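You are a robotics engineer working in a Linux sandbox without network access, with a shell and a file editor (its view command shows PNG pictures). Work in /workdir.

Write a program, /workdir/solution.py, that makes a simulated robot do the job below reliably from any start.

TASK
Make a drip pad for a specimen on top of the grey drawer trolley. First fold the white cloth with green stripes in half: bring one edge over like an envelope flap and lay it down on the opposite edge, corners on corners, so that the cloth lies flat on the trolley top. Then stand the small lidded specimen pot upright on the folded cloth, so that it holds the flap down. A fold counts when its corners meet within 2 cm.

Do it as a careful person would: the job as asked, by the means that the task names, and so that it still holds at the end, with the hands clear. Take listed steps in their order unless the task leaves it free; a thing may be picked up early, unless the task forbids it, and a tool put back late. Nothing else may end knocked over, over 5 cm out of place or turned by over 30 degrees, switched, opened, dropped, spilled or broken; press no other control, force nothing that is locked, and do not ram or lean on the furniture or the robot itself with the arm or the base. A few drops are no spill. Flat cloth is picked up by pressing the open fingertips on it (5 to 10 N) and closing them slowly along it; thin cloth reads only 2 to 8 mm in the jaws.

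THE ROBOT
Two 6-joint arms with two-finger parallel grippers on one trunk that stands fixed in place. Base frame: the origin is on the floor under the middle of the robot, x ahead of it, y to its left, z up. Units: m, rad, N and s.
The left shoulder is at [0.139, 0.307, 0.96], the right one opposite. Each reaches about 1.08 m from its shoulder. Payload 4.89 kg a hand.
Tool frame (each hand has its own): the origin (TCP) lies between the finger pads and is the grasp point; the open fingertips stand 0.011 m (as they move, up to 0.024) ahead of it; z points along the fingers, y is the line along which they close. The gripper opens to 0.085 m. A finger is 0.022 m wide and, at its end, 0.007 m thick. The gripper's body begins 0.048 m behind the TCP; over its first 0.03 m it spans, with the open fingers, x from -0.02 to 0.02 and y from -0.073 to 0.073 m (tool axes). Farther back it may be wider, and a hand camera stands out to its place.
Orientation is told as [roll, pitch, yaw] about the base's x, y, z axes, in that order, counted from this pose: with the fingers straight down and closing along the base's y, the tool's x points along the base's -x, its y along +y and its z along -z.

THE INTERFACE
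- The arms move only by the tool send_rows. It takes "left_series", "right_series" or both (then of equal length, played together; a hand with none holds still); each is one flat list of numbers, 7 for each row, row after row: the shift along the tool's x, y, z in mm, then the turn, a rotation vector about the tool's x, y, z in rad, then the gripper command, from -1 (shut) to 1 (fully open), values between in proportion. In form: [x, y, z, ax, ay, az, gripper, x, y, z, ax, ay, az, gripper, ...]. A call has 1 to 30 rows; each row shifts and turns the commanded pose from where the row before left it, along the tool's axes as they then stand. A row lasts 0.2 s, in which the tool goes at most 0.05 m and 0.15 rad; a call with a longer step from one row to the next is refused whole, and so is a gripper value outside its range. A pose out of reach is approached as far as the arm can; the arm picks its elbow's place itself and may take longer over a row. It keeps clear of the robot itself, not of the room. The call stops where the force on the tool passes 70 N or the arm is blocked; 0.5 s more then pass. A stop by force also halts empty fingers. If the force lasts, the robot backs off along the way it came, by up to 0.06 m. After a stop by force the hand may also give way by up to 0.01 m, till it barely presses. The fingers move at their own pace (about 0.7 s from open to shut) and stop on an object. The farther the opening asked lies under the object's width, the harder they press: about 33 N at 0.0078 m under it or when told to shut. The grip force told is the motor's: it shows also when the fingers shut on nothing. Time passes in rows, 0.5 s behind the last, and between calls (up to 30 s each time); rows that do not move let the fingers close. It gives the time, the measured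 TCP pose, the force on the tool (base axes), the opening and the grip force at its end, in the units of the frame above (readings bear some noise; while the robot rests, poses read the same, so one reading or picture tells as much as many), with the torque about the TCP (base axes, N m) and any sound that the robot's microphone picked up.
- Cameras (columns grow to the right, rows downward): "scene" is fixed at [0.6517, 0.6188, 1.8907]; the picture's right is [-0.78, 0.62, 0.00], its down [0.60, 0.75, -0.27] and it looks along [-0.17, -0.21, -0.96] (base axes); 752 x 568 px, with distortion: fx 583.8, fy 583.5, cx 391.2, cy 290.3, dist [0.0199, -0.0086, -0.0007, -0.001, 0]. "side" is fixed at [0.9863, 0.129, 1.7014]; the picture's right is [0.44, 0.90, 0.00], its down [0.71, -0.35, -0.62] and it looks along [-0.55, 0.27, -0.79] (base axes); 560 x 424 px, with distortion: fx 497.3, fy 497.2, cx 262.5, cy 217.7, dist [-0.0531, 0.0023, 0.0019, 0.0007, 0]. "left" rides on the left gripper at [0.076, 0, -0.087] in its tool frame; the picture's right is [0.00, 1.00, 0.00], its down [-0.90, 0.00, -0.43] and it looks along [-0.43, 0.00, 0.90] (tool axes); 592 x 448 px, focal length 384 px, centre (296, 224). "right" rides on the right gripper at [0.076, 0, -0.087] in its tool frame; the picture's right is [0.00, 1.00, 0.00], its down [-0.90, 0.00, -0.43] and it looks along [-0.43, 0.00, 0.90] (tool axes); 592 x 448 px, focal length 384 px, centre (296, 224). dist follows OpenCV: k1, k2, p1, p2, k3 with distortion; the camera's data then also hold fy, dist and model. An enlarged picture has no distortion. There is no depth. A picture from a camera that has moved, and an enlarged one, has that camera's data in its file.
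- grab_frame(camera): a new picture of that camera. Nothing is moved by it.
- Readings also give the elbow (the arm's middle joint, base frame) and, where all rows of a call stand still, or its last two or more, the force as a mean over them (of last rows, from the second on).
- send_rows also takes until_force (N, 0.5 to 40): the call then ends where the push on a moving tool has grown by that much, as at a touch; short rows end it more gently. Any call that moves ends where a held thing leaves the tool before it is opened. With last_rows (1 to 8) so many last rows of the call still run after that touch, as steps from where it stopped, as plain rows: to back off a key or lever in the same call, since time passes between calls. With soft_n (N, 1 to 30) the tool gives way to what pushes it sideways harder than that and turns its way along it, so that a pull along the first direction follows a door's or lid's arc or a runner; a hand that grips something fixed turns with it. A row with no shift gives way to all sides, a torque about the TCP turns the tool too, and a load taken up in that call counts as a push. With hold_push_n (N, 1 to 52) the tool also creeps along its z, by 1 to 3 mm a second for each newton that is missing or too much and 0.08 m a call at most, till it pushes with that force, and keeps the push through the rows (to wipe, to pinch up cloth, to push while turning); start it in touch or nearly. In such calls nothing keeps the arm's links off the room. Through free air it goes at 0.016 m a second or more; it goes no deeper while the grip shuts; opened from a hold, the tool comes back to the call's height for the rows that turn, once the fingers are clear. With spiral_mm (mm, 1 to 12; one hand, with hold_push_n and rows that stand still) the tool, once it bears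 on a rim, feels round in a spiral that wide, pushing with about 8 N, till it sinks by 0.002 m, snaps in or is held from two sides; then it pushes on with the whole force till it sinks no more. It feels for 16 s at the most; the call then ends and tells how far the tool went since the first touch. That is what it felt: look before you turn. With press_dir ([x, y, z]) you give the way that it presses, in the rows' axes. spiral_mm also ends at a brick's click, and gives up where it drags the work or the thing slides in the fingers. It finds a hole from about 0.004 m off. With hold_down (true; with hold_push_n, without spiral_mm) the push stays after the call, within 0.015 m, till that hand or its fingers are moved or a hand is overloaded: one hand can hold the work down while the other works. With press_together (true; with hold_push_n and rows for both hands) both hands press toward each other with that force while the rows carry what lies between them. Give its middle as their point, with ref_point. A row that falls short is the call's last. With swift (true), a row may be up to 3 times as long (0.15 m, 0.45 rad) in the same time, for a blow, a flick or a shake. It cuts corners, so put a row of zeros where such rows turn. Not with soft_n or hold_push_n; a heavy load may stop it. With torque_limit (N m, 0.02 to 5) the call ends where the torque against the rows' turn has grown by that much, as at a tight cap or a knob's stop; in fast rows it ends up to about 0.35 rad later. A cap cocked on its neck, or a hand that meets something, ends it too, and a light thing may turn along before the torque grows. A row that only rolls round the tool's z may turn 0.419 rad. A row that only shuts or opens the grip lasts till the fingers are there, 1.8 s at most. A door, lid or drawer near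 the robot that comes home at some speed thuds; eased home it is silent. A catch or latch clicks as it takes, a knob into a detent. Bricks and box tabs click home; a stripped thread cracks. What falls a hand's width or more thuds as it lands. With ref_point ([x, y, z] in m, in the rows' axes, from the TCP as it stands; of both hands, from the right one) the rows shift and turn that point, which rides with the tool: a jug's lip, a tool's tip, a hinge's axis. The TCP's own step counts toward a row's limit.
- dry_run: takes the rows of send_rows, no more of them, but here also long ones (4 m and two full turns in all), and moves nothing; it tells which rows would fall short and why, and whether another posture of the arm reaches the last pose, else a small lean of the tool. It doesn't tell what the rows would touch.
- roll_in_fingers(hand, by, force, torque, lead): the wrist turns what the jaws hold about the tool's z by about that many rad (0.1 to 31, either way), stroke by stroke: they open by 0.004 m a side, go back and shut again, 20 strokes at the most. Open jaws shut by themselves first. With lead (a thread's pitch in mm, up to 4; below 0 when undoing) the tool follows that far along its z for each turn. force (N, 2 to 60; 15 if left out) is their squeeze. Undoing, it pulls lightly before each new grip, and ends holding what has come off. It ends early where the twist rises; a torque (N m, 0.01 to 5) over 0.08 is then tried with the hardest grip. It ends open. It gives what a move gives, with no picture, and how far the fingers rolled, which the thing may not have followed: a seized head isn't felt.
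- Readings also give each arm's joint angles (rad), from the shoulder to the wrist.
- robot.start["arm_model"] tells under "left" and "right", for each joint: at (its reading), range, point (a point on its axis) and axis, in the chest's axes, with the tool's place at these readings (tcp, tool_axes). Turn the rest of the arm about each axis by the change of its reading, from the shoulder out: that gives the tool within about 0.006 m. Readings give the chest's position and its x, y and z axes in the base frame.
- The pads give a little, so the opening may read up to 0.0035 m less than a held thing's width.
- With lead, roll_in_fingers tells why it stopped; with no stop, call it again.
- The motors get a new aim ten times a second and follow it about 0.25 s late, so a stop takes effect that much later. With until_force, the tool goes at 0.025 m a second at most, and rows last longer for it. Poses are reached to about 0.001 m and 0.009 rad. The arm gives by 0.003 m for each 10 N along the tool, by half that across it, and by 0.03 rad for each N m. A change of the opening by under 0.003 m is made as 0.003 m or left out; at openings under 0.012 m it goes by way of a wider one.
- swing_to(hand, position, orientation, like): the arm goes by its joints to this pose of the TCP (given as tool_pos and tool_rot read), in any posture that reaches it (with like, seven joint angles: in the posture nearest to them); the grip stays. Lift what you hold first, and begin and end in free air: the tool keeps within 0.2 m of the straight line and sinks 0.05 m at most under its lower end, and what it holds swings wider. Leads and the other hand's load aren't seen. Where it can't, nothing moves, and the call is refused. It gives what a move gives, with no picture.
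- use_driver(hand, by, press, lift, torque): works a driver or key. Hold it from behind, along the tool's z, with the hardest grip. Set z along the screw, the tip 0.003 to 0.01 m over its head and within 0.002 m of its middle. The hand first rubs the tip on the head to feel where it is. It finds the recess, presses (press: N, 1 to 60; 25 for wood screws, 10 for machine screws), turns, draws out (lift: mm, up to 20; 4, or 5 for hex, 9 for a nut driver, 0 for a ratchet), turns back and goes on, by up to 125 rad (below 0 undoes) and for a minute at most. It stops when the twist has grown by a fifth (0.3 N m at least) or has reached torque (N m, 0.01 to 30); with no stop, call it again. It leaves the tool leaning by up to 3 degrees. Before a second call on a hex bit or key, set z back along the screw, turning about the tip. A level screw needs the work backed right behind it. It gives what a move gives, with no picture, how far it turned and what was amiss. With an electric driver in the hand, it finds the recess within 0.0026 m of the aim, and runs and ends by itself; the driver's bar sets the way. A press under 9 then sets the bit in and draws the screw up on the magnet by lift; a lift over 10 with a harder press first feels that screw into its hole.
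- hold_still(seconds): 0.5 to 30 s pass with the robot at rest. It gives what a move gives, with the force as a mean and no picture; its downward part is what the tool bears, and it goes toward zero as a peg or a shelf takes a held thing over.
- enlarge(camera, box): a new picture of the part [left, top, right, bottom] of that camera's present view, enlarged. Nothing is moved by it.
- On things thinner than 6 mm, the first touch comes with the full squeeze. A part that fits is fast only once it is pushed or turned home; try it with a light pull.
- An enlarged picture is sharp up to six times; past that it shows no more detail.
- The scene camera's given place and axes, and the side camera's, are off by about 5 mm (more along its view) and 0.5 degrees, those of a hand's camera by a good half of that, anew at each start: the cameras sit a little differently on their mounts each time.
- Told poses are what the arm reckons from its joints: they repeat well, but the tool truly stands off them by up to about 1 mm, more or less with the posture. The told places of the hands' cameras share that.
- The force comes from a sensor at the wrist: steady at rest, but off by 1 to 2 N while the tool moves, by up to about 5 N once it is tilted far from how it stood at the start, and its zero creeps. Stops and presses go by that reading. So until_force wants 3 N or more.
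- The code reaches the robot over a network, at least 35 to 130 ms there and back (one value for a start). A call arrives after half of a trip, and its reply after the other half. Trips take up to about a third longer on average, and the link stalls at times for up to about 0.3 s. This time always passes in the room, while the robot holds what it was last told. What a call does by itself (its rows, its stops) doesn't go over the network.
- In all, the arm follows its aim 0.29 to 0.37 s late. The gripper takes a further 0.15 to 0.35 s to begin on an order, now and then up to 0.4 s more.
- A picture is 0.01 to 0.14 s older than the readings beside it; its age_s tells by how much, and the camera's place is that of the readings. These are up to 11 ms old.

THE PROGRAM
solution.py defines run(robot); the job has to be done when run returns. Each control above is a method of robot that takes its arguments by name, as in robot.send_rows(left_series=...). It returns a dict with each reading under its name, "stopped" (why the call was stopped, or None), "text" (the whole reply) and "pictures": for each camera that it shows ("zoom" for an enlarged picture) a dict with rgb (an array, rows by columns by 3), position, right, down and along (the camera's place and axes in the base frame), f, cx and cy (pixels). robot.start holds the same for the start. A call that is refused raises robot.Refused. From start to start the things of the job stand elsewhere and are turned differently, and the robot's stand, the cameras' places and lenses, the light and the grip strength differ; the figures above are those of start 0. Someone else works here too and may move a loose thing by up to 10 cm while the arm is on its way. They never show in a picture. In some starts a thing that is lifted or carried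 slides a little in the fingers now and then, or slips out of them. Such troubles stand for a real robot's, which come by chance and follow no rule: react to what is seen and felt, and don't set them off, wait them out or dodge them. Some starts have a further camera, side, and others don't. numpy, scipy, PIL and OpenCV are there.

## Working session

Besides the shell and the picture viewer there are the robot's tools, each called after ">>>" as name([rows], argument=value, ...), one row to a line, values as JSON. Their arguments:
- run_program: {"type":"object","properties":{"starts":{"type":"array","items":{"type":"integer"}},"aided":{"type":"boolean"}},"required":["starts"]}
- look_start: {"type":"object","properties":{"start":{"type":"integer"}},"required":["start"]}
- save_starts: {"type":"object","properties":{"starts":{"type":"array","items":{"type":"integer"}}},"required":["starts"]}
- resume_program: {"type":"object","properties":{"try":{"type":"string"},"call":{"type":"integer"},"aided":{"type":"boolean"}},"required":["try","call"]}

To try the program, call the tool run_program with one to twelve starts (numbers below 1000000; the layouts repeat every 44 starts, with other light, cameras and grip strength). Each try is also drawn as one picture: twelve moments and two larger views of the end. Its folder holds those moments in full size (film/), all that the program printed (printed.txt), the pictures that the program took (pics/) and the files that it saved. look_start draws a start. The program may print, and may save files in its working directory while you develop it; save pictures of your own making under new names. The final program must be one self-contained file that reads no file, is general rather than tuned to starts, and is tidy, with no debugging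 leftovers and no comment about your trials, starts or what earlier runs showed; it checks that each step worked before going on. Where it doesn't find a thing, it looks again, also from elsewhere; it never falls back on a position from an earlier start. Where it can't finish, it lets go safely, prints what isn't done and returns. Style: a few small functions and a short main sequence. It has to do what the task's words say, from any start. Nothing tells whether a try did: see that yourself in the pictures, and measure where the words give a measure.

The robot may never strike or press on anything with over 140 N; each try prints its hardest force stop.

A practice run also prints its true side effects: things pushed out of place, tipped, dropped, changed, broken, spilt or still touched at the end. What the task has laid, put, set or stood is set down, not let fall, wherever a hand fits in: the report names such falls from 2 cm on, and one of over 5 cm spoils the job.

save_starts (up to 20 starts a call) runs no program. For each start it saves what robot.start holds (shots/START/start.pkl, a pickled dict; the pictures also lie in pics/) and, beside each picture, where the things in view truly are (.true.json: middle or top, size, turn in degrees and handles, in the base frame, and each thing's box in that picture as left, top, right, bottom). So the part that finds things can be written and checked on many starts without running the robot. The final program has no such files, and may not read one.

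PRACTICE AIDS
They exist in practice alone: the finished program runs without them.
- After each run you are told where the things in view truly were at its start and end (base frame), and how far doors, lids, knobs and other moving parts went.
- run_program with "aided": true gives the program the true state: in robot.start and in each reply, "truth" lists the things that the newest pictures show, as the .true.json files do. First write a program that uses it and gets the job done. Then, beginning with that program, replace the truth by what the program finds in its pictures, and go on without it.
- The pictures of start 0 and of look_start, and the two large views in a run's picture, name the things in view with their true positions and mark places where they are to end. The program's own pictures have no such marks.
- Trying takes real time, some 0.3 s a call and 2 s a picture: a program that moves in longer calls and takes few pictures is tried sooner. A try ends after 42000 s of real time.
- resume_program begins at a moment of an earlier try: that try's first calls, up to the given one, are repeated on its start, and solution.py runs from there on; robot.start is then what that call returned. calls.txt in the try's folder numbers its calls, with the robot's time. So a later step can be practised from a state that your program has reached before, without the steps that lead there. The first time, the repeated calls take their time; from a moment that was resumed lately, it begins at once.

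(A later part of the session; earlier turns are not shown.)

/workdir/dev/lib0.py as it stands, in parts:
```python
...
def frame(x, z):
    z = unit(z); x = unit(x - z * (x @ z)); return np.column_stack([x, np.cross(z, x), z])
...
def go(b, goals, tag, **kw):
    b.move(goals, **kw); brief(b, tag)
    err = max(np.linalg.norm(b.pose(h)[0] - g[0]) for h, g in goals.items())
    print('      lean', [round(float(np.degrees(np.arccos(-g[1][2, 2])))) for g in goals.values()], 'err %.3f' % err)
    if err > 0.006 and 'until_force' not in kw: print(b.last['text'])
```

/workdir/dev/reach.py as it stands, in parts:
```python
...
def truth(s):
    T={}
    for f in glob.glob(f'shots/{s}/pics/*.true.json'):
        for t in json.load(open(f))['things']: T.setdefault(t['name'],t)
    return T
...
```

View /workdir/dev/m.png

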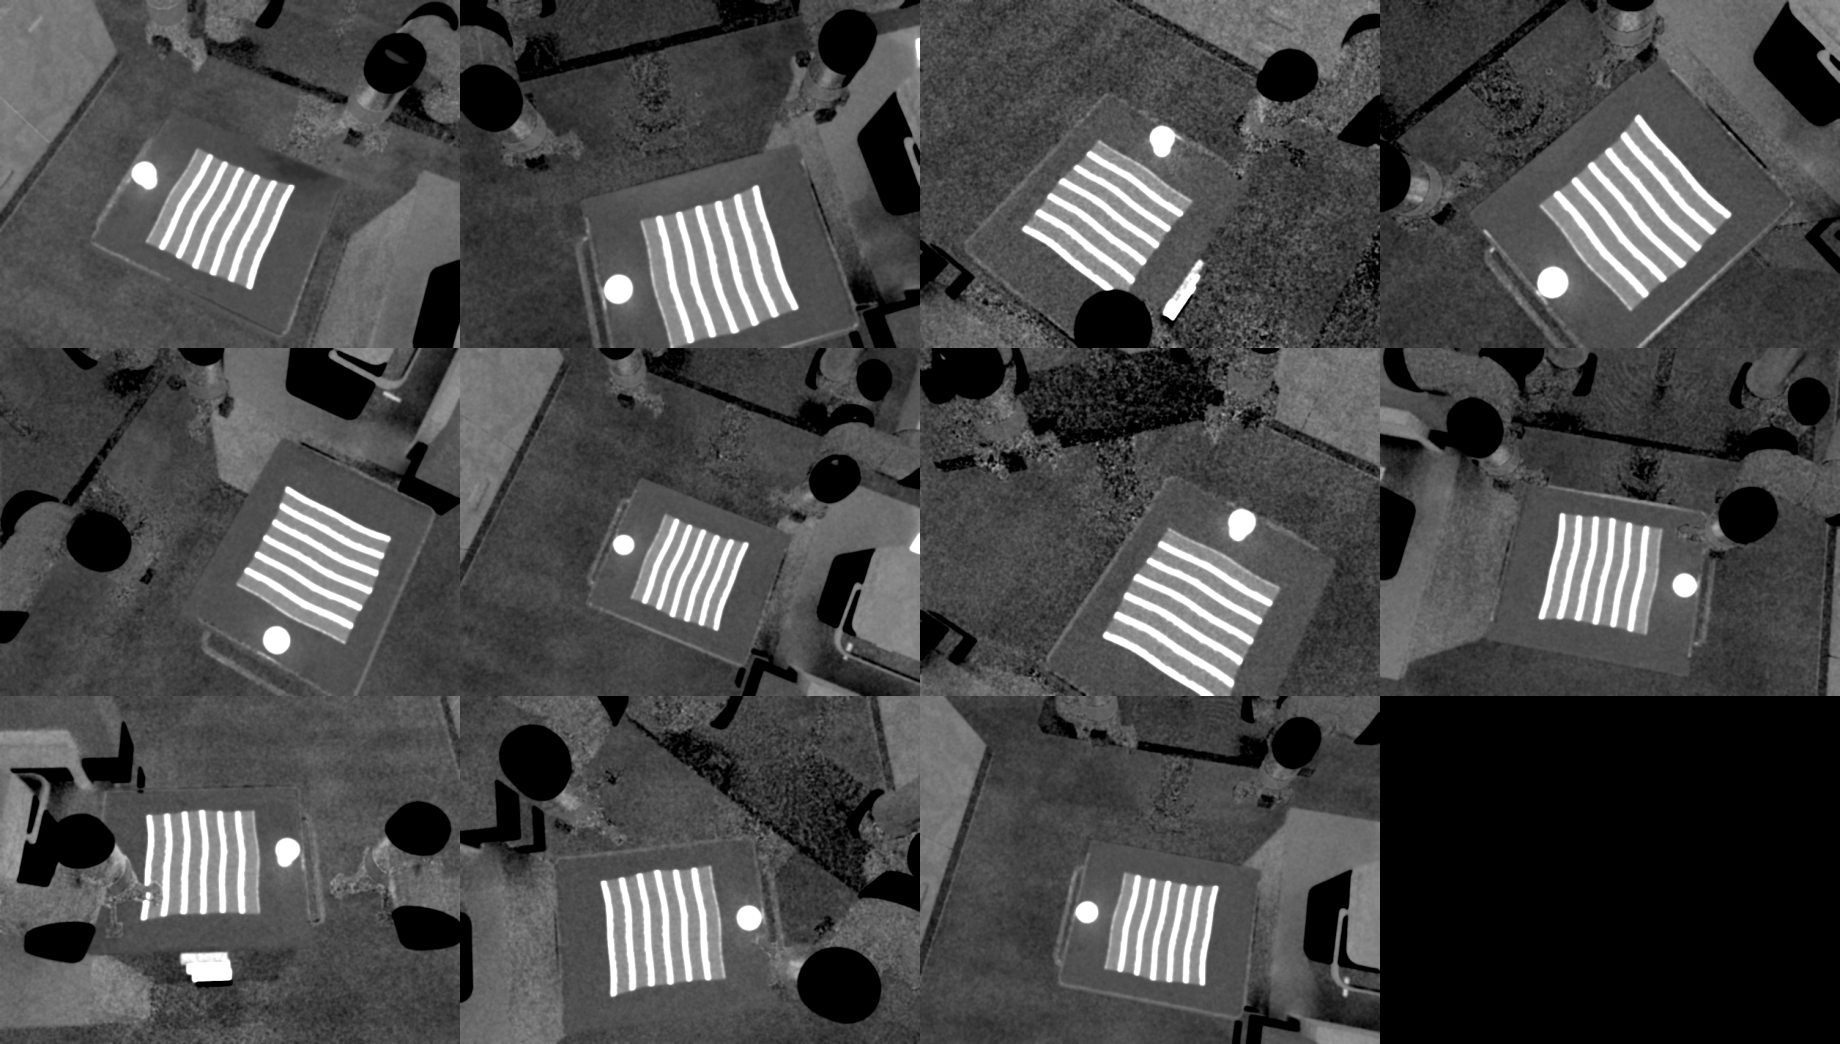

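```bash
cd /workdir; cat > dev/main.py <<'E'
"""Fold the striped cloth in half with both hands, then stand the specimen pot on it.

Lengths are in metres, in the base frame. A pose is (fingertip position, tool axes as columns).
"""
from collections import namedtuple

import cv2
import numpy as np
from scipy.spatial import cKDTree
from scipy.spatial.transform import Rotation

HANDS = ("left", "right")
UP = np.array([0.0, 0.0, 1.0])
SIDE = {"left": 1, "right": -1}
BASE = {hand: np.array([0.06, 0.42 * SIDE[hand], 0.96]) for hand in HANDS}
FINGERTIP, WRIST_TO_TIP, WRIST_LINK, WRIST_OFFSET = 0.024, 0.266, 0.1, 0.1335
EASY_STRETCH, FULL_STRETCH = 0.73, 0.805  # shoulder to wrist; an easy stretch keeps the elbow high
OPEN = 0.085

WORK_HEIGHT = 0.9  # only aims the first look; the top's height is then measured
POT_HEIGHT, LID_WIDTH, LID_GRIP = 0.069, 0.058, 0.017
PINCH_OPENING, PINCH_BITE, PINCH_INSET = 0.03, 0.023, 0.02
HEM = 0.013  # the pinched hem unrolls by this much when it is let go
BEND = 0.008  # length of cloth that the fold's bend takes up
CORNER_GAP = 0.02

Fold = namedtuple("Fold", "corner outward camera across length draw")


class Unfinished(Exception):
    """A step could not be done."""


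def unit(v):
    return v / np.linalg.norm(v)


def level(v):
    return v * [1, 1, 0]


def apart(a, b):
    return np.linalg.norm(level(a - b))


# ---------------------------------------------------------------- moving

def tool_axes(camera_side, lean=np.zeros(3)):
    """Fingers down with the camera on that side, then leaning by |lean| rad toward lean."""
    x = unit(level(camera_side))
    return Rotation.from_rotvec(np.cross(lean, UP)).as_matrix() @ np.column_stack([x, np.cross(-UP, x), -UP])


def posture(hand, tip, fingers=-UP):
    """The arm's heading and its stretch, with the fingertips at tip and pointing that way."""
    wrist = tip - WRIST_TO_TIP * fingers - BASE[hand]
    bearing = np.arctan2(wrist[1], wrist[0]) + SIDE[hand] * np.arcsin(min(1, WRIST_OFFSET / np.hypot(*wrist[:2])))
    heading = np.array([np.cos(bearing), np.sin(bearing), 0])
    wrist -= WRIST_LINK * unit(np.cross(fingers, np.cross(UP, heading)))
    return heading, np.hypot(wrist @ heading, wrist[2])


def lean_for(hand, tip, along=None, stretch=EASY_STRETCH):
    """The least lean that reaches tip: away from the shoulder, or along a given line."""
    away = unit(level(tip - BASE[hand]))
    if along is not None:
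        away = along * np.copysign(1, along @ away)
    for angle in np.arange(0, 0.9, 0.01):
        allowed = np.interp(angle, [0, 0.5], [stretch, FULL_STRETCH])
        if posture(hand, tip, np.sin(angle) * away - np.cos(angle) * UP)[1] < allowed:
            break
    return angle * away


def pose_at(hand, tip, camera_side):
    return tip, tool_axes(camera_side, lean_for(hand, tip))


class Arms:
    """Both arms, moved to absolute poses."""

    def __init__(self, robot):
        self.robot, self.now = robot, robot.start
        self.opening = dict.fromkeys(HANDS, OPEN)

    def pose(self, hand):
        axes = Rotation.from_euler("xyz", self.now[hand + "_tool_rot"]).as_matrix() @ np.diag([-1, 1, -1])
        return self.now[hand + "_tool_pos"] + FINGERTIP * axes[:, 2], axes

    def tip(self, hand):
        return self.pose(hand)[0]

    def width(self, hand):
        return self.now[hand + "_gripper_width"]

    def look(self, camera):
        return self.robot.grab_frame(camera=camera)["pictures"][camera]

    def series(self, paths):
        """The rows that lead each hand from where it is through its list of poses."""
        series = {}
        for hand, path in paths.items():
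            rows = []
            for (tip, axes), (new_tip, new_axes) in zip([self.pose(hand)] + path, path):
                shift = new_tip - tip - FINGERTIP * (new_axes - axes)[:, 2]
                turn = Rotation.from_matrix(axes.T @ new_axes).as_rotvec()
                rows += [*(1000 * shift @ axes), *turn, 2 * self.opening[hand] / OPEN - 1]
            series[hand + "_series"] = [float(value) for value in rows]
        return series

    def can_follow(self, paths):
        return "every row is in reach" in self.robot.dry_run(**self.series(paths))["text"]

    def move(self, goals, step=0.04, **how):
        """Go straight to the goals. False if a touch asked for, or a lost grip, ended the move."""
        ways = {}
        for hand, (goal, goal_axes) in goals.items():
            tip, axes = self.pose(hand)
            ways[hand] = tip, axes, goal - tip, Rotation.from_matrix(axes.T @ goal_axes).as_rotvec()
        rows = max(max(np.linalg.norm(shift) / step, np.linalg.norm(turn) / 0.13) for _, _, shift, turn in ways.values())
        shares = np.linspace(0, 1, min(int(rows) + 1, 30) + 1)[1:]
        paths = {hand: [(tip + s * shift, axes @ Rotation.from_rotvec(s * turn).as_matrix()) for s in shares]
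                 for hand, (tip, axes, shift, turn) in ways.items()}
        self.now = self.robot.send_rows(**self.series(paths), **how)
        stopped = self.now["stopped"] or ""
        if "as much as was asked" in stopped or "left the tool" in stopped:
            return False
        if stopped or any(np.linalg.norm(self.tip(hand) - goals[hand][0]) > 0.015 for hand in goals):
            raise Unfinished("an arm did not get where it had to go. " + stopped)
        return True

    def shift(self, hands, by, **how):
        return self.move({hand: (self.tip(hand) + by, self.pose(hand)[1]) for hand in hands}, **how)

    def jaws(self, hands, opening, rows=1, **how):
        """Open or close on the spot, in so many even steps."""
        series = {}
        for hand in hands:
            steps = np.linspace(self.opening[hand], opening, rows + 1)[1:]
            series[hand + "_series"] = [value for step in steps for value in [0.0] * 6 + [float(2 * step / OPEN - 1)]]
            self.opening[hand] = opening
        self.now = self.robot.send_rows(**series, **how)

    def park(self, hands, top):
        """Up and back in front of the own shoulder, with open jaws."""
        self.opening.update(dict.fromkeys(hands, OPEN))
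        self.move({hand: (np.array([0.42, 0.33 * SIDE[hand], top + 0.3]), tool_axes(np.array([-1, 0, 0]))) for hand in hands})

    def view(self, hand, spot, height=0.34, back=0.25):
        """A picture of spot from above and before it, in which it lies clear of the fingers."""
        away = unit(level(spot - BASE[hand]))
        distance = np.clip(apart(spot, BASE[hand]) - back, 0.35, 0.7)
        tip = level(BASE[hand]) + distance * away + (spot[2] + height) * UP
        lean = np.arctan2((spot - tip) @ away + 0.1, height + 0.09) - 0.3
        self.move({hand: (tip, tool_axes(-away, lean * away))})
        return self.look(hand)


# ---------------------------------------------------------------- seeing

def on_plane(pic, pixels, z):
    """Where the rays through these pixels (column, row) meet the level plane at height z."""
    lens = np.array([[pic["f"], 0, pic["cx"]], [0, pic.get("fy", pic["f"]), pic["cy"]], [0, 0, 1]])
    xy = cv2.undistortPoints(np.float64(pixels).reshape(-1, 1, 2), lens, np.float64(pic.get("dist", [0] * 5)))[:, 0]
    rays = xy[:, :1] * pic["right"] + xy[:, 1:] * pic["down"] + pic["along"]
    return pic["position"] + rays * (z - pic["position"][2]) / np.minimum(rays[:, 2:], -0.05)


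def pixels_of(mask):
    return np.argwhere(mask)[:, ::-1]


def colours(pic, blur):
    """Log ratios red/green and green/blue, less the colour cast, and brightness as a share of white."""
    rgb = cv2.GaussianBlur(np.float32(pic["rgb"]), (0, 0), blur) + 4
    light = rgb.mean(axis=2) / np.percentile(rgb.mean(axis=2), 95)
    ratios = -np.diff(np.log(rgb), axis=2)
    ratios -= np.median(ratios[light > 0.6], axis=0)
    return ratios[..., 0], ratios[..., 1], light


def stripe_mask(pic, z):
    """The largest group of green stripes on white; None if there is none."""
    redness, yellowness, light = colours(pic, 0.8)
    green = np.minimum(-redness, yellowness)
    on_white = cv2.morphologyEx(light, cv2.MORPH_CLOSE, np.ones((61, 61))) > 0.55
    mask = (green > 0.04 / np.clip(light, 0.1, 0.7)) & (green > 0.4 * cv2.dilate(green, np.ones((7, 7)))) & on_white
    _, labels, stats, _ = cv2.connectedComponentsWithStats(np.uint8(mask))
    mask &= stats[labels, cv2.CC_STAT_AREA] >= 25
    if mask.sum() < 200:
        return None
    points = on_plane(pic, pixels_of(mask), z)[:, :2]
    cells = tuple(np.clip(np.int32((points - np.median(points, axis=0)) / 0.005) + 100, 0, 199).T)
    grid = np.zeros((200, 200), np.uint8)
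    grid[cells] = 1
    group = cv2.connectedComponents(cv2.dilate(grid, cv2.getStructuringElement(cv2.MORPH_ELLIPSE, (13, 13))))[1][cells]
    mask[mask] = group == np.bincount(group).argmax()
    return mask


def cloth_points(pic, z):
    """The cloth as points on the plane at z: its stripes and their white, which is warmer than the top."""
    stripes = stripe_mask(pic, z)
    if stripes is None:
        return None
    redness, yellowness, light = colours(pic, 1.3)
    plane = on_plane(pic, pixels_of(np.ones_like(stripes)), z).reshape(*stripes.shape, 3)
    off_stripe = cKDTree(plane[stripes][::5]).query(plane, distance_upper_bound=0.08)[0]
    bright = light > 0.6
    between = cv2.fillConvexPoly(np.zeros(stripes.shape, np.uint8), cv2.convexHull(np.int32(pixels_of(stripes))), 1) > 0
    white, around = between & bright & (off_stripe > 0.006), ~between & bright & (off_stripe < 0.08)
    if white.any() and around.any():
        limit = (np.median(yellowness[white]) + np.percentile(yellowness[around], 25)) / 2
        warm = bright & (yellowness > limit) & (redness < np.median(redness[white]) + 0.012) & (off_stripe < 0.055)
        warm = cv2.morphologyEx(np.uint8(warm | stripes), cv2.MORPH_OPEN, np.ones((5, 5)))
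        labels = cv2.connectedComponents(cv2.erode(warm, np.ones((3, 3))) | stripes)[1]
        stripes = np.isin(labels, labels[stripes])
    return plane[stripes]


def plane_height(pic, other):
    """The height at which the stripes of two pictures coincide; None if one shows none."""
    masks = [stripe_mask(p, WORK_HEIGHT) for p in (pic, other)]
    if any(mask is None for mask in masks):
        return None
    pixels = [pixels_of(mask)[::max(1, mask.sum() // 1500)] for mask in masks]

    def misfit(z):
        a, b = on_plane(pic, pixels[0], z), on_plane(other, pixels[1], z)
        return sum(np.minimum(cKDTree(p).query(q)[0], 0.04).mean() for p, q in ((a, b), (b, a)))
    return min(WORK_HEIGHT + np.arange(-0.25, 0.15, 0.004), key=misfit)


def outline(points):
    """The cloth's four corners, in order round it."""
    box = np.column_stack([cv2.boxPoints(cv2.minAreaRect(np.float32(points[:, :2]))), np.zeros(4)])
    return np.array([points[np.argmax(points @ (unit(box[i] - box[i - 1]) + unit(box[i] - box[i - 3])))] for i in range(4)])


def corner_near(points, expected, toward, within):
    """The cloth's corner that points toward there; None unless it lies that near the expected place."""
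    if points is None:
        return None
    near = points[np.linalg.norm(points - expected, axis=1) < within + 0.03]
    corner = near[np.argmax(near @ toward)] if len(near) else None
    return corner if corner is not None and apart(corner, expected) < within else None


def pot_in(pic, top):
    """The middle of the upright pot's foot, found from the far half of its orange lid; None if not seen."""
    redness, yellowness, light = colours(pic, 0.8)
    orange = (redness > 0.3) & (redness < 0.9) & (yellowness > 0.1) & (yellowness < 0.65) & (light > 0.25)
    orange = cv2.morphologyEx(np.uint8(orange), cv2.MORPH_OPEN, np.ones((5, 5)))
    for rim in sorted(cv2.findContours(orange, cv2.RETR_EXTERNAL, cv2.CHAIN_APPROX_NONE)[0], key=len, reverse=True):
        points = on_plane(pic, rim, top + POT_HEIGHT)
        depth = points @ unit(level(points.mean(axis=0) - pic["position"]))
        far = points[depth > depth.max() - 0.55 * LID_WIDTH, :2]
        middle = np.linalg.lstsq(np.column_stack([2 * far, np.ones(len(far))]), (far ** 2).sum(axis=1), rcond=None)[0][:2]
        radii = np.linalg.norm(far - middle, axis=1)
        if abs(2 * radii.mean() / LID_WIDTH - 1) < 0.12 and radii.std() < 0.0015:
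            return np.array([*middle, top])
    return None


# ---------------------------------------------------------------- the cloth

def nearest_hand(*spots):
    return min(HANDS, key=lambda hand: max(apart(spot, BASE[hand]) for spot in spots))


def glimpses(arms, top):
    """Pictures to search: from every camera as it stands, then from the hands looking round."""
    for camera in sorted(arms.robot.start["pictures"], key=HANDS.count):
        yield arms.look(camera)
    for hand in HANDS:
        arms.park(HANDS, top)
        yield arms.look("scene")
        for bearing in SIDE[hand] * np.array([-0.5, 0.1]):
            yield arms.view(hand, level(BASE[hand]) + [0.8 * np.cos(bearing), 0.8 * np.sin(bearing), top])


def find_cloth(arms):
    """The four corners of the cloth lying open."""
    for glimpse in glimpses(arms, WORK_HEIGHT):
        points = cloth_points(glimpse, WORK_HEIGHT)
        if points is None:
            continue
        middle = outline(points).mean(axis=0)
        hand = nearest_hand(middle)
        arms.park([other for other in HANDS if other != hand], middle[2])
        pic = arms.view(hand, middle)
        top = plane_height(pic, glimpse)
        if top is None:
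            continue
        corners = outline(cloth_points(pic, top))
        sides = np.linalg.norm(corners - np.roll(corners, 1, axis=0), axis=1)
        if sides.min() > 0.15 and np.abs(sides[:2] - sides[2:]).max() < 0.03:
            return corners
    raise Unfinished("the cloth was not found lying open.")


def pinch_pose(hand, fold, spot):
    """The jaws close across the edge, so they may only lean along it."""
    return spot, tool_axes(fold.camera[hand], lean_for(hand, spot, fold.outward[hand], FULL_STRETCH))


def crest(fold):
    """The held edge's shift at its highest, which draws the far edge nearer by fold.draw."""
    return (0.42 * fold.length - fold.draw) * fold.across + 0.57 * fold.length * UP


def fold_between(left, right, corners):
    """The fold that takes these corners to the opposite ones, with its cost and its key poses."""
    edge = unit(left - right)
    across = np.cross(UP, edge)
    length = 2 * (corners.mean(axis=0) - (left + right) / 2) @ across
    across, length = across * np.sign(length), abs(length)
    corner, outward = dict(zip(HANDS, (left, right))), {hand: SIDE[hand] * edge for hand in HANDS}
    spot = {hand: corner[hand] - PINCH_INSET * outward[hand] for hand in HANDS}
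    for draw in np.linspace(0, length / 2, 7):
        end = {hand: spot[hand] + (length - draw) * across + 0.02 * UP for hand in HANDS}
        end_lean = max(np.linalg.norm(lean_for(hand, end[hand])) for hand in HANDS)
        if end_lean == 0:
            break
    # The wrist cannot roll so far that its camera faces straight away from the shoulder.
    camera = {hand: outward[hand] * (1 if max(posture(hand, p[hand])[0] @ outward[hand] for p in (spot, end)) < 0.9 else -1)
              for hand in HANDS}
    fold = Fold(corner, outward, camera, across, length, draw)
    paths = {hand: [pose_at(hand, spot[hand] + 0.1 * UP, camera[hand]), pinch_pose(hand, fold, spot[hand]),
                    pose_at(hand, spot[hand] + crest(fold), camera[hand]), pose_at(hand, end[hand], camera[hand])]
             for hand in HANDS}
    pinch_lean = max(np.arccos(min(1, -path[1][1][2, 2])) for path in paths.values())
    return 3 * pinch_lean + end_lean + 0.5 * (1 - edge[1]) - 0.1 * across[0], fold, paths


def plan_fold(arms, corners):
    """The easiest fold that both arms can carry out."""
    options = [fold_between(corners[i], corners[(i + way) % 4], corners) for i in range(4) for way in (1, -1)]
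    for _, fold, paths in sorted(options, key=lambda option: option[0]):
        if fold.outward["left"][1] > -0.2 and arms.can_follow(paths):
            return fold
    raise Unfinished("the two hands cannot reach any edge of the cloth.")


def pinch_spot(arms, hand, fold, top, within):
    """Where this hand's fingertips must stand to straddle the edge beside its corner; None if not seen."""
    outward, points = fold.outward[hand], cloth_points(arms.look(hand), top)
    corner = corner_near(points, level(fold.corner[hand]) + top * UP, outward - fold.across, within)
    if corner is None:
        return None
    fold.corner[hand] = corner
    inside, depth = (corner - points) @ outward, (points - corner) @ fold.across
    farther_in = depth[(inside > 2 * PINCH_INSET) & (inside < 3 * PINCH_INSET)]
    edge = np.clip(farther_in.min() * 0.4, -0.005, 0.005) if len(farther_in) else 0
    return corner - PINCH_INSET * outward + (edge + PINCH_BITE - PINCH_OPENING / 2) * fold.across


def touch_corners(arms, fold):
    """Set the fingertips down across the edge at both corners. Returns the top's height, or None."""
    top = fold.corner["left"][2]
    arms.opening.update(dict.fromkeys(HANDS, PINCH_OPENING))
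    arms.move({hand: pose_at(hand, fold.corner[hand] - PINCH_INSET * fold.outward[hand] + 0.1 * UP, fold.camera[hand])
               for hand in HANDS})
    spots = {hand: pinch_spot(arms, hand, fold, top, 0.04) for hand in HANDS}
    for height in (0.045, 0.012, 0.012):
        if any(spot is None for spot in spots.values()):
            return None
        arms.move({hand: (spots[hand] + height * UP, pinch_pose(hand, fold, spots[hand] + 0.02 * UP)[1]) for hand in HANDS}, step=0.02)
        if arms.shift(HANDS, -(height + 0.04) * UP, step=0.005, until_force=3):
            return None
        top = min(arms.tip(hand)[2] for hand in HANDS) + 0.001
        spots = {hand: pinch_spot(arms, hand, fold, top, 0.03) for hand in HANDS}
        if all(spots[hand] is not None and abs((spots[hand] - arms.tip(hand)) @ fold.across) < 0.004
               and apart(spots[hand], arms.tip(hand)) < 0.008 for hand in HANDS):
            return top
        arms.shift(HANDS, 0.012 * UP)
    return None


def carry(arms, fold, tips, step=0.015):
    """Move both hands' fingertips. True if both still hold cloth."""
    arms.move({hand: pose_at(hand, tips[hand], fold.camera[hand]) for hand in HANDS}, step=step)
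    return min(arms.width(hand) for hand in HANDS) > 0.0006


def pick_up_edge(arms, fold):
    """Pinch both corners and lift them a little. Returns where they were taken, or None with empty hands."""
    if touch_corners(arms, fold) is not None:
        arms.jaws(HANDS, PINCH_OPENING, rows=3, hold_push_n=7)
        arms.jaws(HANDS, 0, rows=3, hold_push_n=7)
        taken = {hand: arms.tip(hand) for hand in HANDS}
        if carry(arms, fold, {hand: taken[hand] + 0.04 * UP + 0.01 * fold.across for hand in HANDS}, step=0.01):
            return taken
        carry(arms, fold, {hand: taken[hand] + 0.006 * UP for hand in HANDS})
        arms.jaws(HANDS, PINCH_OPENING)
    carry(arms, fold, {hand: arms.tip(hand) + 0.1 * UP for hand in HANDS}, step=0.03)
    return None


def lay_flap(arms, fold, taken):
    """Bring the held edge over, steering by the far corners, and let go. Returns those corners."""
    top, half_span = fold.corner["left"][2], apart(taken["left"], taken["right"]) / 2
    far = {hand: fold.corner[hand] + (fold.length - fold.draw) * fold.across for hand in HANDS}
    held = carry(arms, fold, {hand: taken[hand] + crest(fold) for hand in HANDS}, step=0.02)
    for short, height, within in ((0.085, 0.085, 0.06), (0.045, 0.04, 0.03), (HEM, 0.013, 0.015)):
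        if not held:
            raise Unfinished("a corner slipped out of the fingers.")
        for hand in HANDS:
            seen = corner_near(cloth_points(arms.look(hand), top), far[hand], fold.outward[hand] + fold.across, within)
            far[hand] = far[hand] if seen is None else seen
        edge = unit(far["left"] - far["right"])
        across = unit(fold.across - (fold.across @ edge) * edge)
        middle = (far["left"] + far["right"]) / 2 - short * across + height * UP
        held = carry(arms, fold, {hand: middle + SIDE[hand] * half_span * edge for hand in HANDS}, step=0.012)
    arms.jaws(HANDS, 0.016)
    carry(arms, fold, {hand: arms.tip(hand) + 0.02 * across + 0.008 * UP for hand in HANDS}, step=0.008)
    carry(arms, fold, {hand: arms.tip(hand) + 0.03 * UP for hand in HANDS})
    return far


def fold_gaps(arms, fold, far):
    """How far the corners miss each other at each end of the fold, and the pad's middle."""
    arms.opening.update(dict.fromkeys(HANDS, OPEN))
    carry(arms, fold, {hand: far[hand] - fold.length / 4 * fold.across - PINCH_INSET * fold.outward[hand] + 0.12 * UP
                       for hand in HANDS}, step=0.03)
    gaps, ends = {}, []
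    for hand in HANDS:
        points = cloth_points(arms.look(hand), far[hand][2] + 0.003)
        tip = corner_near(points, far[hand], fold.outward[hand] + fold.across, 0.08)
        bend = corner_near(points, far[hand] - fold.length / 2 * fold.across, fold.outward[hand] - fold.across, 0.08)
        if tip is None or bend is None:
            raise Unfinished("the folded cloth's ends were not found.")
        gaps[hand] = max(apart(tip, far[hand]), abs(2 * apart(tip, bend) + BEND - fold.length))
        ends += [tip, bend]
    return gaps, np.mean(ends, axis=0) - 0.003 * UP


def fold_cloth(arms):
    """Fold the cloth in half and return the middle of the pad."""
    for _ in range(5):
        fold = plan_fold(arms, find_cloth(arms))
        taken = pick_up_edge(arms, fold)
        if taken:
            gaps, middle = fold_gaps(arms, fold, lay_flap(arms, fold, taken))
            if max(gaps.values()) > CORNER_GAP:
                print(f"Not done: the corners miss each other by about {max(gaps.values()):.3f} m.")
            return middle
    raise Unfinished("the cloth's corners could not be picked up.")


# ---------------------------------------------------------------- the pot

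def find_pot(arms, pad):
    for glimpse in glimpses(arms, pad[2]):
        pot = pot_in(glimpse, pad[2])
        if pot is not None and apart(pot, pad) < 0.5:
            return pot
    raise Unfinished("the pot was not found standing upright.")


def grip_pot(arms, hand, pot, axes):
    """Take the pot by its lid, so that the fingertips stay above the trolley's rail. True if it is held."""
    for _ in range(3):
        grip = pot + (POT_HEIGHT - LID_GRIP) * UP
        arms.move({hand: (grip - 0.07 * axes[:, 2], axes)})
        seen = pot_in(arms.look(hand), pot[2])
        if seen is None:
            return False
        pot, moved = seen, apart(seen, pot)
        if moved < 0.004:
            break
    if not arms.move({hand: (pot + (POT_HEIGHT - LID_GRIP - 0.004) * UP, axes)}, step=0.005, until_force=5):
        return False
    arms.jaws([hand], LID_WIDTH - 0.008, rows=2)
    return abs(arms.width(hand) - LID_WIDTH) < 0.005


def move_pot(arms, pot, pad):
    """Carry the pot low over to the pad, set it down by touch and draw the hand back."""
    hand = nearest_hand(pot, pad)
    farther = max((pot, pad), key=lambda spot: apart(spot, BASE[hand])) + 0.08 * UP
    axes = tool_axes(BASE[hand] - farther, lean_for(hand, farther, stretch=0.79))
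    arms.park([other for other in HANDS if other != hand], pad[2])
    arms.move({hand: (arms.tip(hand) + max(0, pad[2] + 0.13 - arms.tip(hand)[2]) * UP, arms.pose(hand)[1])})
    if grip_pot(arms, hand, pot, axes) and arms.shift([hand], 0.025 * UP, step=0.008) \
            and arms.shift([hand], level(pad - arms.tip(hand)), step=0.012):
        arms.shift([hand], -0.035 * UP, step=0.003, until_force=3)
    arms.jaws([hand], OPEN)
    arms.shift([hand], -0.08 * axes[:, 2], step=0.015)
    return hand


def stand_pot(arms, pad):
    """Stand the pot in the middle of the pad, and see that it stands there."""
    pot = find_pot(arms, pad)
    for _ in range(5):
        pot = pot_in(arms.look(move_pot(arms, pot, pad)), pad[2])
        if pot is None:
            pot = find_pot(arms, pad)
        if apart(pot, pad) < 0.025:
            return
    raise Unfinished("the pot is not standing on the folded cloth.")


def run(robot):
    arms = Arms(robot)
    try:
        pad = fold_cloth(arms)
        stand_pot(arms, pad)
        arms.park(HANDS, pad[2])
        print("The pot stands on the folded cloth.")
    except (Unfinished, robot.Refused) as trouble:
        print("Not done:", trouble)
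E
cat > dev/t6.py <<'E'
import sys; sys.path.insert(0,'dev')
from main import *
from reach import truth
import pickle,time
np.set_printoptions(precision=3,suppress=True,linewidth=200)
for s in range(44):
    P=pickle.load(open(f'shots/{s}/start.pkl','rb'))['pictures']; T=truth(s); C=np.array(T['cleaning cloth']['own_corners'])
    line=f'{s}'; t=time.time()
    for cam in ('scene','side'):
        pts=cloth_points(P[cam],0.917); K=outline(pts)
        e=np.linalg.norm(C[:,None]-K[None],axis=2).min(1); p=pot_in(P[cam],0.915)
        line+=f' | {np.int32(e*1000)} pot '+('-' if p is None else f"{1000*apart(p,np.array(T['urine pot']['centre'])):.0f}")
    line+=f" z {plane_height(P['scene'],P['side']):.3f}"
    C[:,2]=0.917
    o=sorted([fold_between(C[i],C[(i+w)%4],C)+((i,(i+w)%4),) for i in range(4) for w in (1,-1)],key=lambda o:o[0])
    for c,f,paths,ij in o[:2]:
        if c<o[0][0]+0.4: line+=f" || {ij} c{c:.2f} draw {f.draw:.2f} lean "+'/'.join(','.join(f'{np.degrees(np.arccos(min(1,-p[1][2,2]))):.0f}' for p in paths[h]) for h in HANDS)+(' in' if any(f.camera[h]@f.outward[h]<0 for h in HANDS) else '')
    print(line)
print(time.time()-t)
E
python3 dev/t6.py
```

```text
0 | [49  2  5  5] pot 3 | [5 2 6 7] pot 3 z 0.914 || (2, 1) c0.59 draw 0.15 lean 0,0,3,0/15,2,19,16 in || (0, 1) c0.64 draw 0.15 lean 0,0,0,0/13,0,14,32
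1 | [ 3  7 10  8] pot 8 | [ 9  8 18  8] pot 14 z 0.934 || (0, 1) c-0.10 draw 0.15 lean 0,0,0,0/0,0,0,0
2 | [ 8  5 10 12] pot 8 | [10 10  3  7] pot 11 z 0.914 || (0, 1) c0.20 draw 0.15 lean 3,0,6,17/2,0,4,17
3 | [ 0  6 10  6] pot 8 | [8 3 5 6] pot 3 z 0.930 || (0, 1) c-0.10 draw 0.13 lean 0,0,0,0/0,0,0,0
4 | [10  4 11 13] pot 11 | [10  8  6  7] pot 6 z 0.910 || (0, 1) c0.23 draw 0.15 lean 1,0,3,15/5,0,6,19
5 | [12 15  8  9] pot 12 | [9 7 6 8] pot 5 z 0.930 || (0, 1) c0.08 draw 0.15 lean 0,0,0,6/0,0,0,10
6 | [1 6 9 5] pot 6 | [4 1 4 5] pot 5 z 0.910 || (0, 1) c0.17 draw 0.15 lean 0,0,1,12/1,0,3,15
7 | [12 14  8  6] pot 11 | [5 6 7 5] pot 3 z 0.922 || (0, 1) c-0.08 draw 0.15 lean 0,0,0,0/0,0,0,1
8 | [5 8 9 6] pot 7 | [9 6 3 7] pot - z 0.886 || (0, 1) c-0.10 draw 0.15 lean 0,0,0,0/0,0,0,0
9 | [29 11 10  6] pot 11 | [10 11  1  8] pot 8 z 0.886 || (0, 1) c-0.10 draw 0.13 lean 0,0,0,0/0,0,0,0
10 | [6 2 8 6] pot 3 | [ 7 15 12 13] pot 9 z 0.930 || (0, 1) c0.28 draw 0.15 lean 0,0,2,14/7,0,9,22
11 | [ 9 13  8  9] pot 11 | [ 4 10 16  8] pot 10 z 0.910 || (0, 1) c-0.01 draw 0.15 lean 0,0,0,5/0,0,0,4
12 | [7 7 3 4] pot 6 | [7 4 8 7] pot 5 z 0.926 || (0, 1) c-0.01 draw 0.15 lean 0,0,0,0/0,0,0,5
13 | [ 1  4 10  9] pot 5 | [0 4 7 2] pot 2 z 0.914 || (0, 1) c-0.10 draw 0.10 lean 0,0,0,0/0,0,0,0 || (3, 2) c0.10 draw 0.00 lean 11,0,1,0/14,0,4,0
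14 | [10 15 14 15] pot 12 | [10  5  6  6] pot 7 z 0.938 || (0, 1) c0.08 draw 0.15 lean 0,0,0,7/0,0,0,10
15 | [12  9 14 15] pot 11 | [ 4 11  8  2] pot 6 z 0.898 || (0, 1) c0.24 draw 0.15 lean 0,0,0,11/5,0,7,19
16 | [11 11 10 11] pot 10 | [5 3 9 6] pot 7 z 0.914 || (0, 1) c-0.09 draw 0.15 lean 0,0,0,1/0,0,0,0
17 | [13 13  9 10] pot 9 | [ 8  5 16  9] pot 8 z 0.922 || (0, 1) c0.14 draw 0.15 lean 0,0,0,10/0,0,2,14
18 | [51 13 12  9] pot 13 | [ 8 13  4  4] pot 4 z 0.922 || (0, 3) c2.00 draw 0.15 lean 28,22,30,37/0,0,0,0 in
19 | [ 8 10  2  3] pot 4 | [ 9  3 12 13] pot - z 0.910 || (0, 1) c0.11 draw 0.15 lean 0,0,0,5/0,0,1,12
20 | [15 12  5  9] pot 9 | [1 1 9 3] pot 4 z 0.906 || (0, 1) c0.15 draw 0.15 lean 0,0,0,7/1,0,3,14
21 | [18 13 16 18] pot 17 | [7 5 8 8] pot 4 z 0.906 || (0, 1) c0.14 draw 0.15 lean 0,0,0,6/0,0,2,14
22 | [8 6 5 7] pot 6 | [ 9 19 15  8] pot 17 z 0.902 || (0, 1) c-0.10 draw 0.05 lean 0,0,0,0/0,0,0,0 || (3, 2) c0.10 draw 0.00 lean 10,0,1,0/9,0,0,0
23 | [4 5 6 1] pot 5 | [11 10  8 15] pot 7 z 0.910 || (2, 3) c0.29 draw 0.15 lean 9,0,10,22/0,0,0,13
24 | [41 12 11 12] pot 11 | [10 13  8  7] pot 12 z 0.894 || (1, 2) c0.07 draw 0.13 lean 0,0,0,0/0,0,0,0 || (2, 3) c0.24 draw 0.15 lean 0,0,0,0/0,0,0,9
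25 | [32  3  1  2] pot 1 | [8 8 6 7] pot 8 z 0.926 || (1, 2) c0.25 draw 0.15 lean 0,0,1,10/0,0,1,0 || (2, 3) c0.39 draw 0.15 lean 0,0,0,0/3,0,5,17
26 | [ 9 11  9  6] pot 8 | [13 16  4  6] pot 11 z 0.926 || (0, 1) c-0.01 draw 0.15 lean 0,0,0,0/0,0,0,5
27 | [10  6  4  7] pot 4 | [39  9  3  5] pot 7 z 0.906 || (0, 1) c-0.10 draw 0.00 lean 0,0,0,0/0,0,0,0 || (3, 2) c0.10 draw 0.00 lean 0,0,0,0/1,0,0,0
28 | [5 9 5 4] pot 2 | [8 3 6 6] pot 4 z 0.914 || (0, 1) c0.04 draw 0.15 lean 0,0,0,0/0,0,0,8
29 | [ 7 11 12  9] pot 10 | [9 7 0 5] pot - z 0.894 || (2, 3) c-0.10 draw 0.03 lean 0,0,0,0/0,0,0,0 || (1, 0) c0.10 draw 0.00 lean 6,0,0,0/1,0,0,0
30 | [13 14  7 10] pot 9 | [5 6 7 2] pot 2 z 0.902 || (0, 1) c-0.10 draw 0.00 lean 0,0,0,0/0,0,0,0 || (3, 2) c0.10 draw 0.00 lean 0,0,0,0/0,0,0,0
31 | [10  5 10 12] pot 8 | [ 9 12  6  5] pot 10 z 0.906 || (0, 1) c-0.10 draw 0.13 lean 0,0,0,0/0,0,0,0
32 | [31  2  6  8] pot 6 | [5 8 2 3] pot 4 z 0.922 || (0, 1) c-0.10 draw 0.05 lean 0,0,0,0/0,0,0,0 || (3, 2) c0.10 draw 0.00 lean 0,0,0,0/7,0,0,0
33 | [ 7  9 12 13] pot 10 | [6 4 1 4] pot 3 z 0.930 || (0, 1) c-0.10 draw 0.10 lean 0,0,0,0/0,0,0,0 || (3, 2) c0.10 draw 0.00 lean 7,0,0,0/14,0,5,0
34 | [6 6 1 4] pot 5 | [ 9 22 13  4] pot 21 z 0.906 || (0, 1) c-0.09 draw 0.15 lean 0,0,0,0/0,0,0,1
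35 | [6 4 3 3] pot 4 | [12 11  6 10] pot 7 z 0.922 || (0, 1) c-0.10 draw 0.13 lean 0,0,0,0/0,0,0,0
36 | [10 12  6  4] pot 11 | [12 14 10  3] pot 7 z 0.906 || (0, 1) c-0.10 draw 0.00 lean 0,0,0,0/0,0,0,0 || (3, 2) c0.10 draw 0.00 lean 0,0,0,0/0,0,0,0
37 | [5 3 2 2] pot 5 | [ 4 11  3  5] pot 5 z 0.914 || (1, 2) c0.07 draw 0.10 lean 0,0,0,0/0,0,0,0 || (2, 3) c0.09 draw 0.10 lean 0,0,0,0/0,0,0,0
38 | [4 2 5 6] pot 7 | [9 8 2 5] pot - z 0.918 || (0, 1) c-0.10 draw 0.00 lean 0,0,0,0/0,0,0,0 || (3, 2) c0.10 draw 0.00 lean 0,0,0,0/3,0,0,0
39 | [6 2 7 8] pot 5 | [5 5 6 5] pot 7 z 0.926 || (0, 1) c-0.09 draw 0.15 lean 0,0,0,1/0,0,0,1
40 | [11 13 11 11] pot 11 | [ 2  9 10  5] pot 7 z 0.922 || (0, 1) c-0.10 draw 0.05 lean 0,0,0,0/0,0,0,0 || (3, 2) c0.10 draw 0.00 lean 5,0,0,0/8,0,0,0
41 | [9 6 2 6] pot 2 | [4 2 4 6] pot 3 z 0.914 || (0, 1) c0.10 draw 0.15 lean 0,0,0,3/0,0,1,11
42 | [119   3   4   1] pot 2 | [ 5  3 13  5] pot 8 z 0.926 || (1, 2) c0.40 draw 0.15 lean 6,0,8,19/2,0,6,2 || (2, 3) c0.53 draw 0.15 lean 0,0,0,0/10,0,12,25
43 | [ 5 13 11  8] pot 12 | [3 9 5 1] pot 7 z 0.918 || (1, 2) c0.40 draw 0.15 lean 6,0,8,19/2,0,6,2 || (2, 3) c0.53 draw 0.15 lean 0,0,0,0/10,0,12,25
0.7770798206329346
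```

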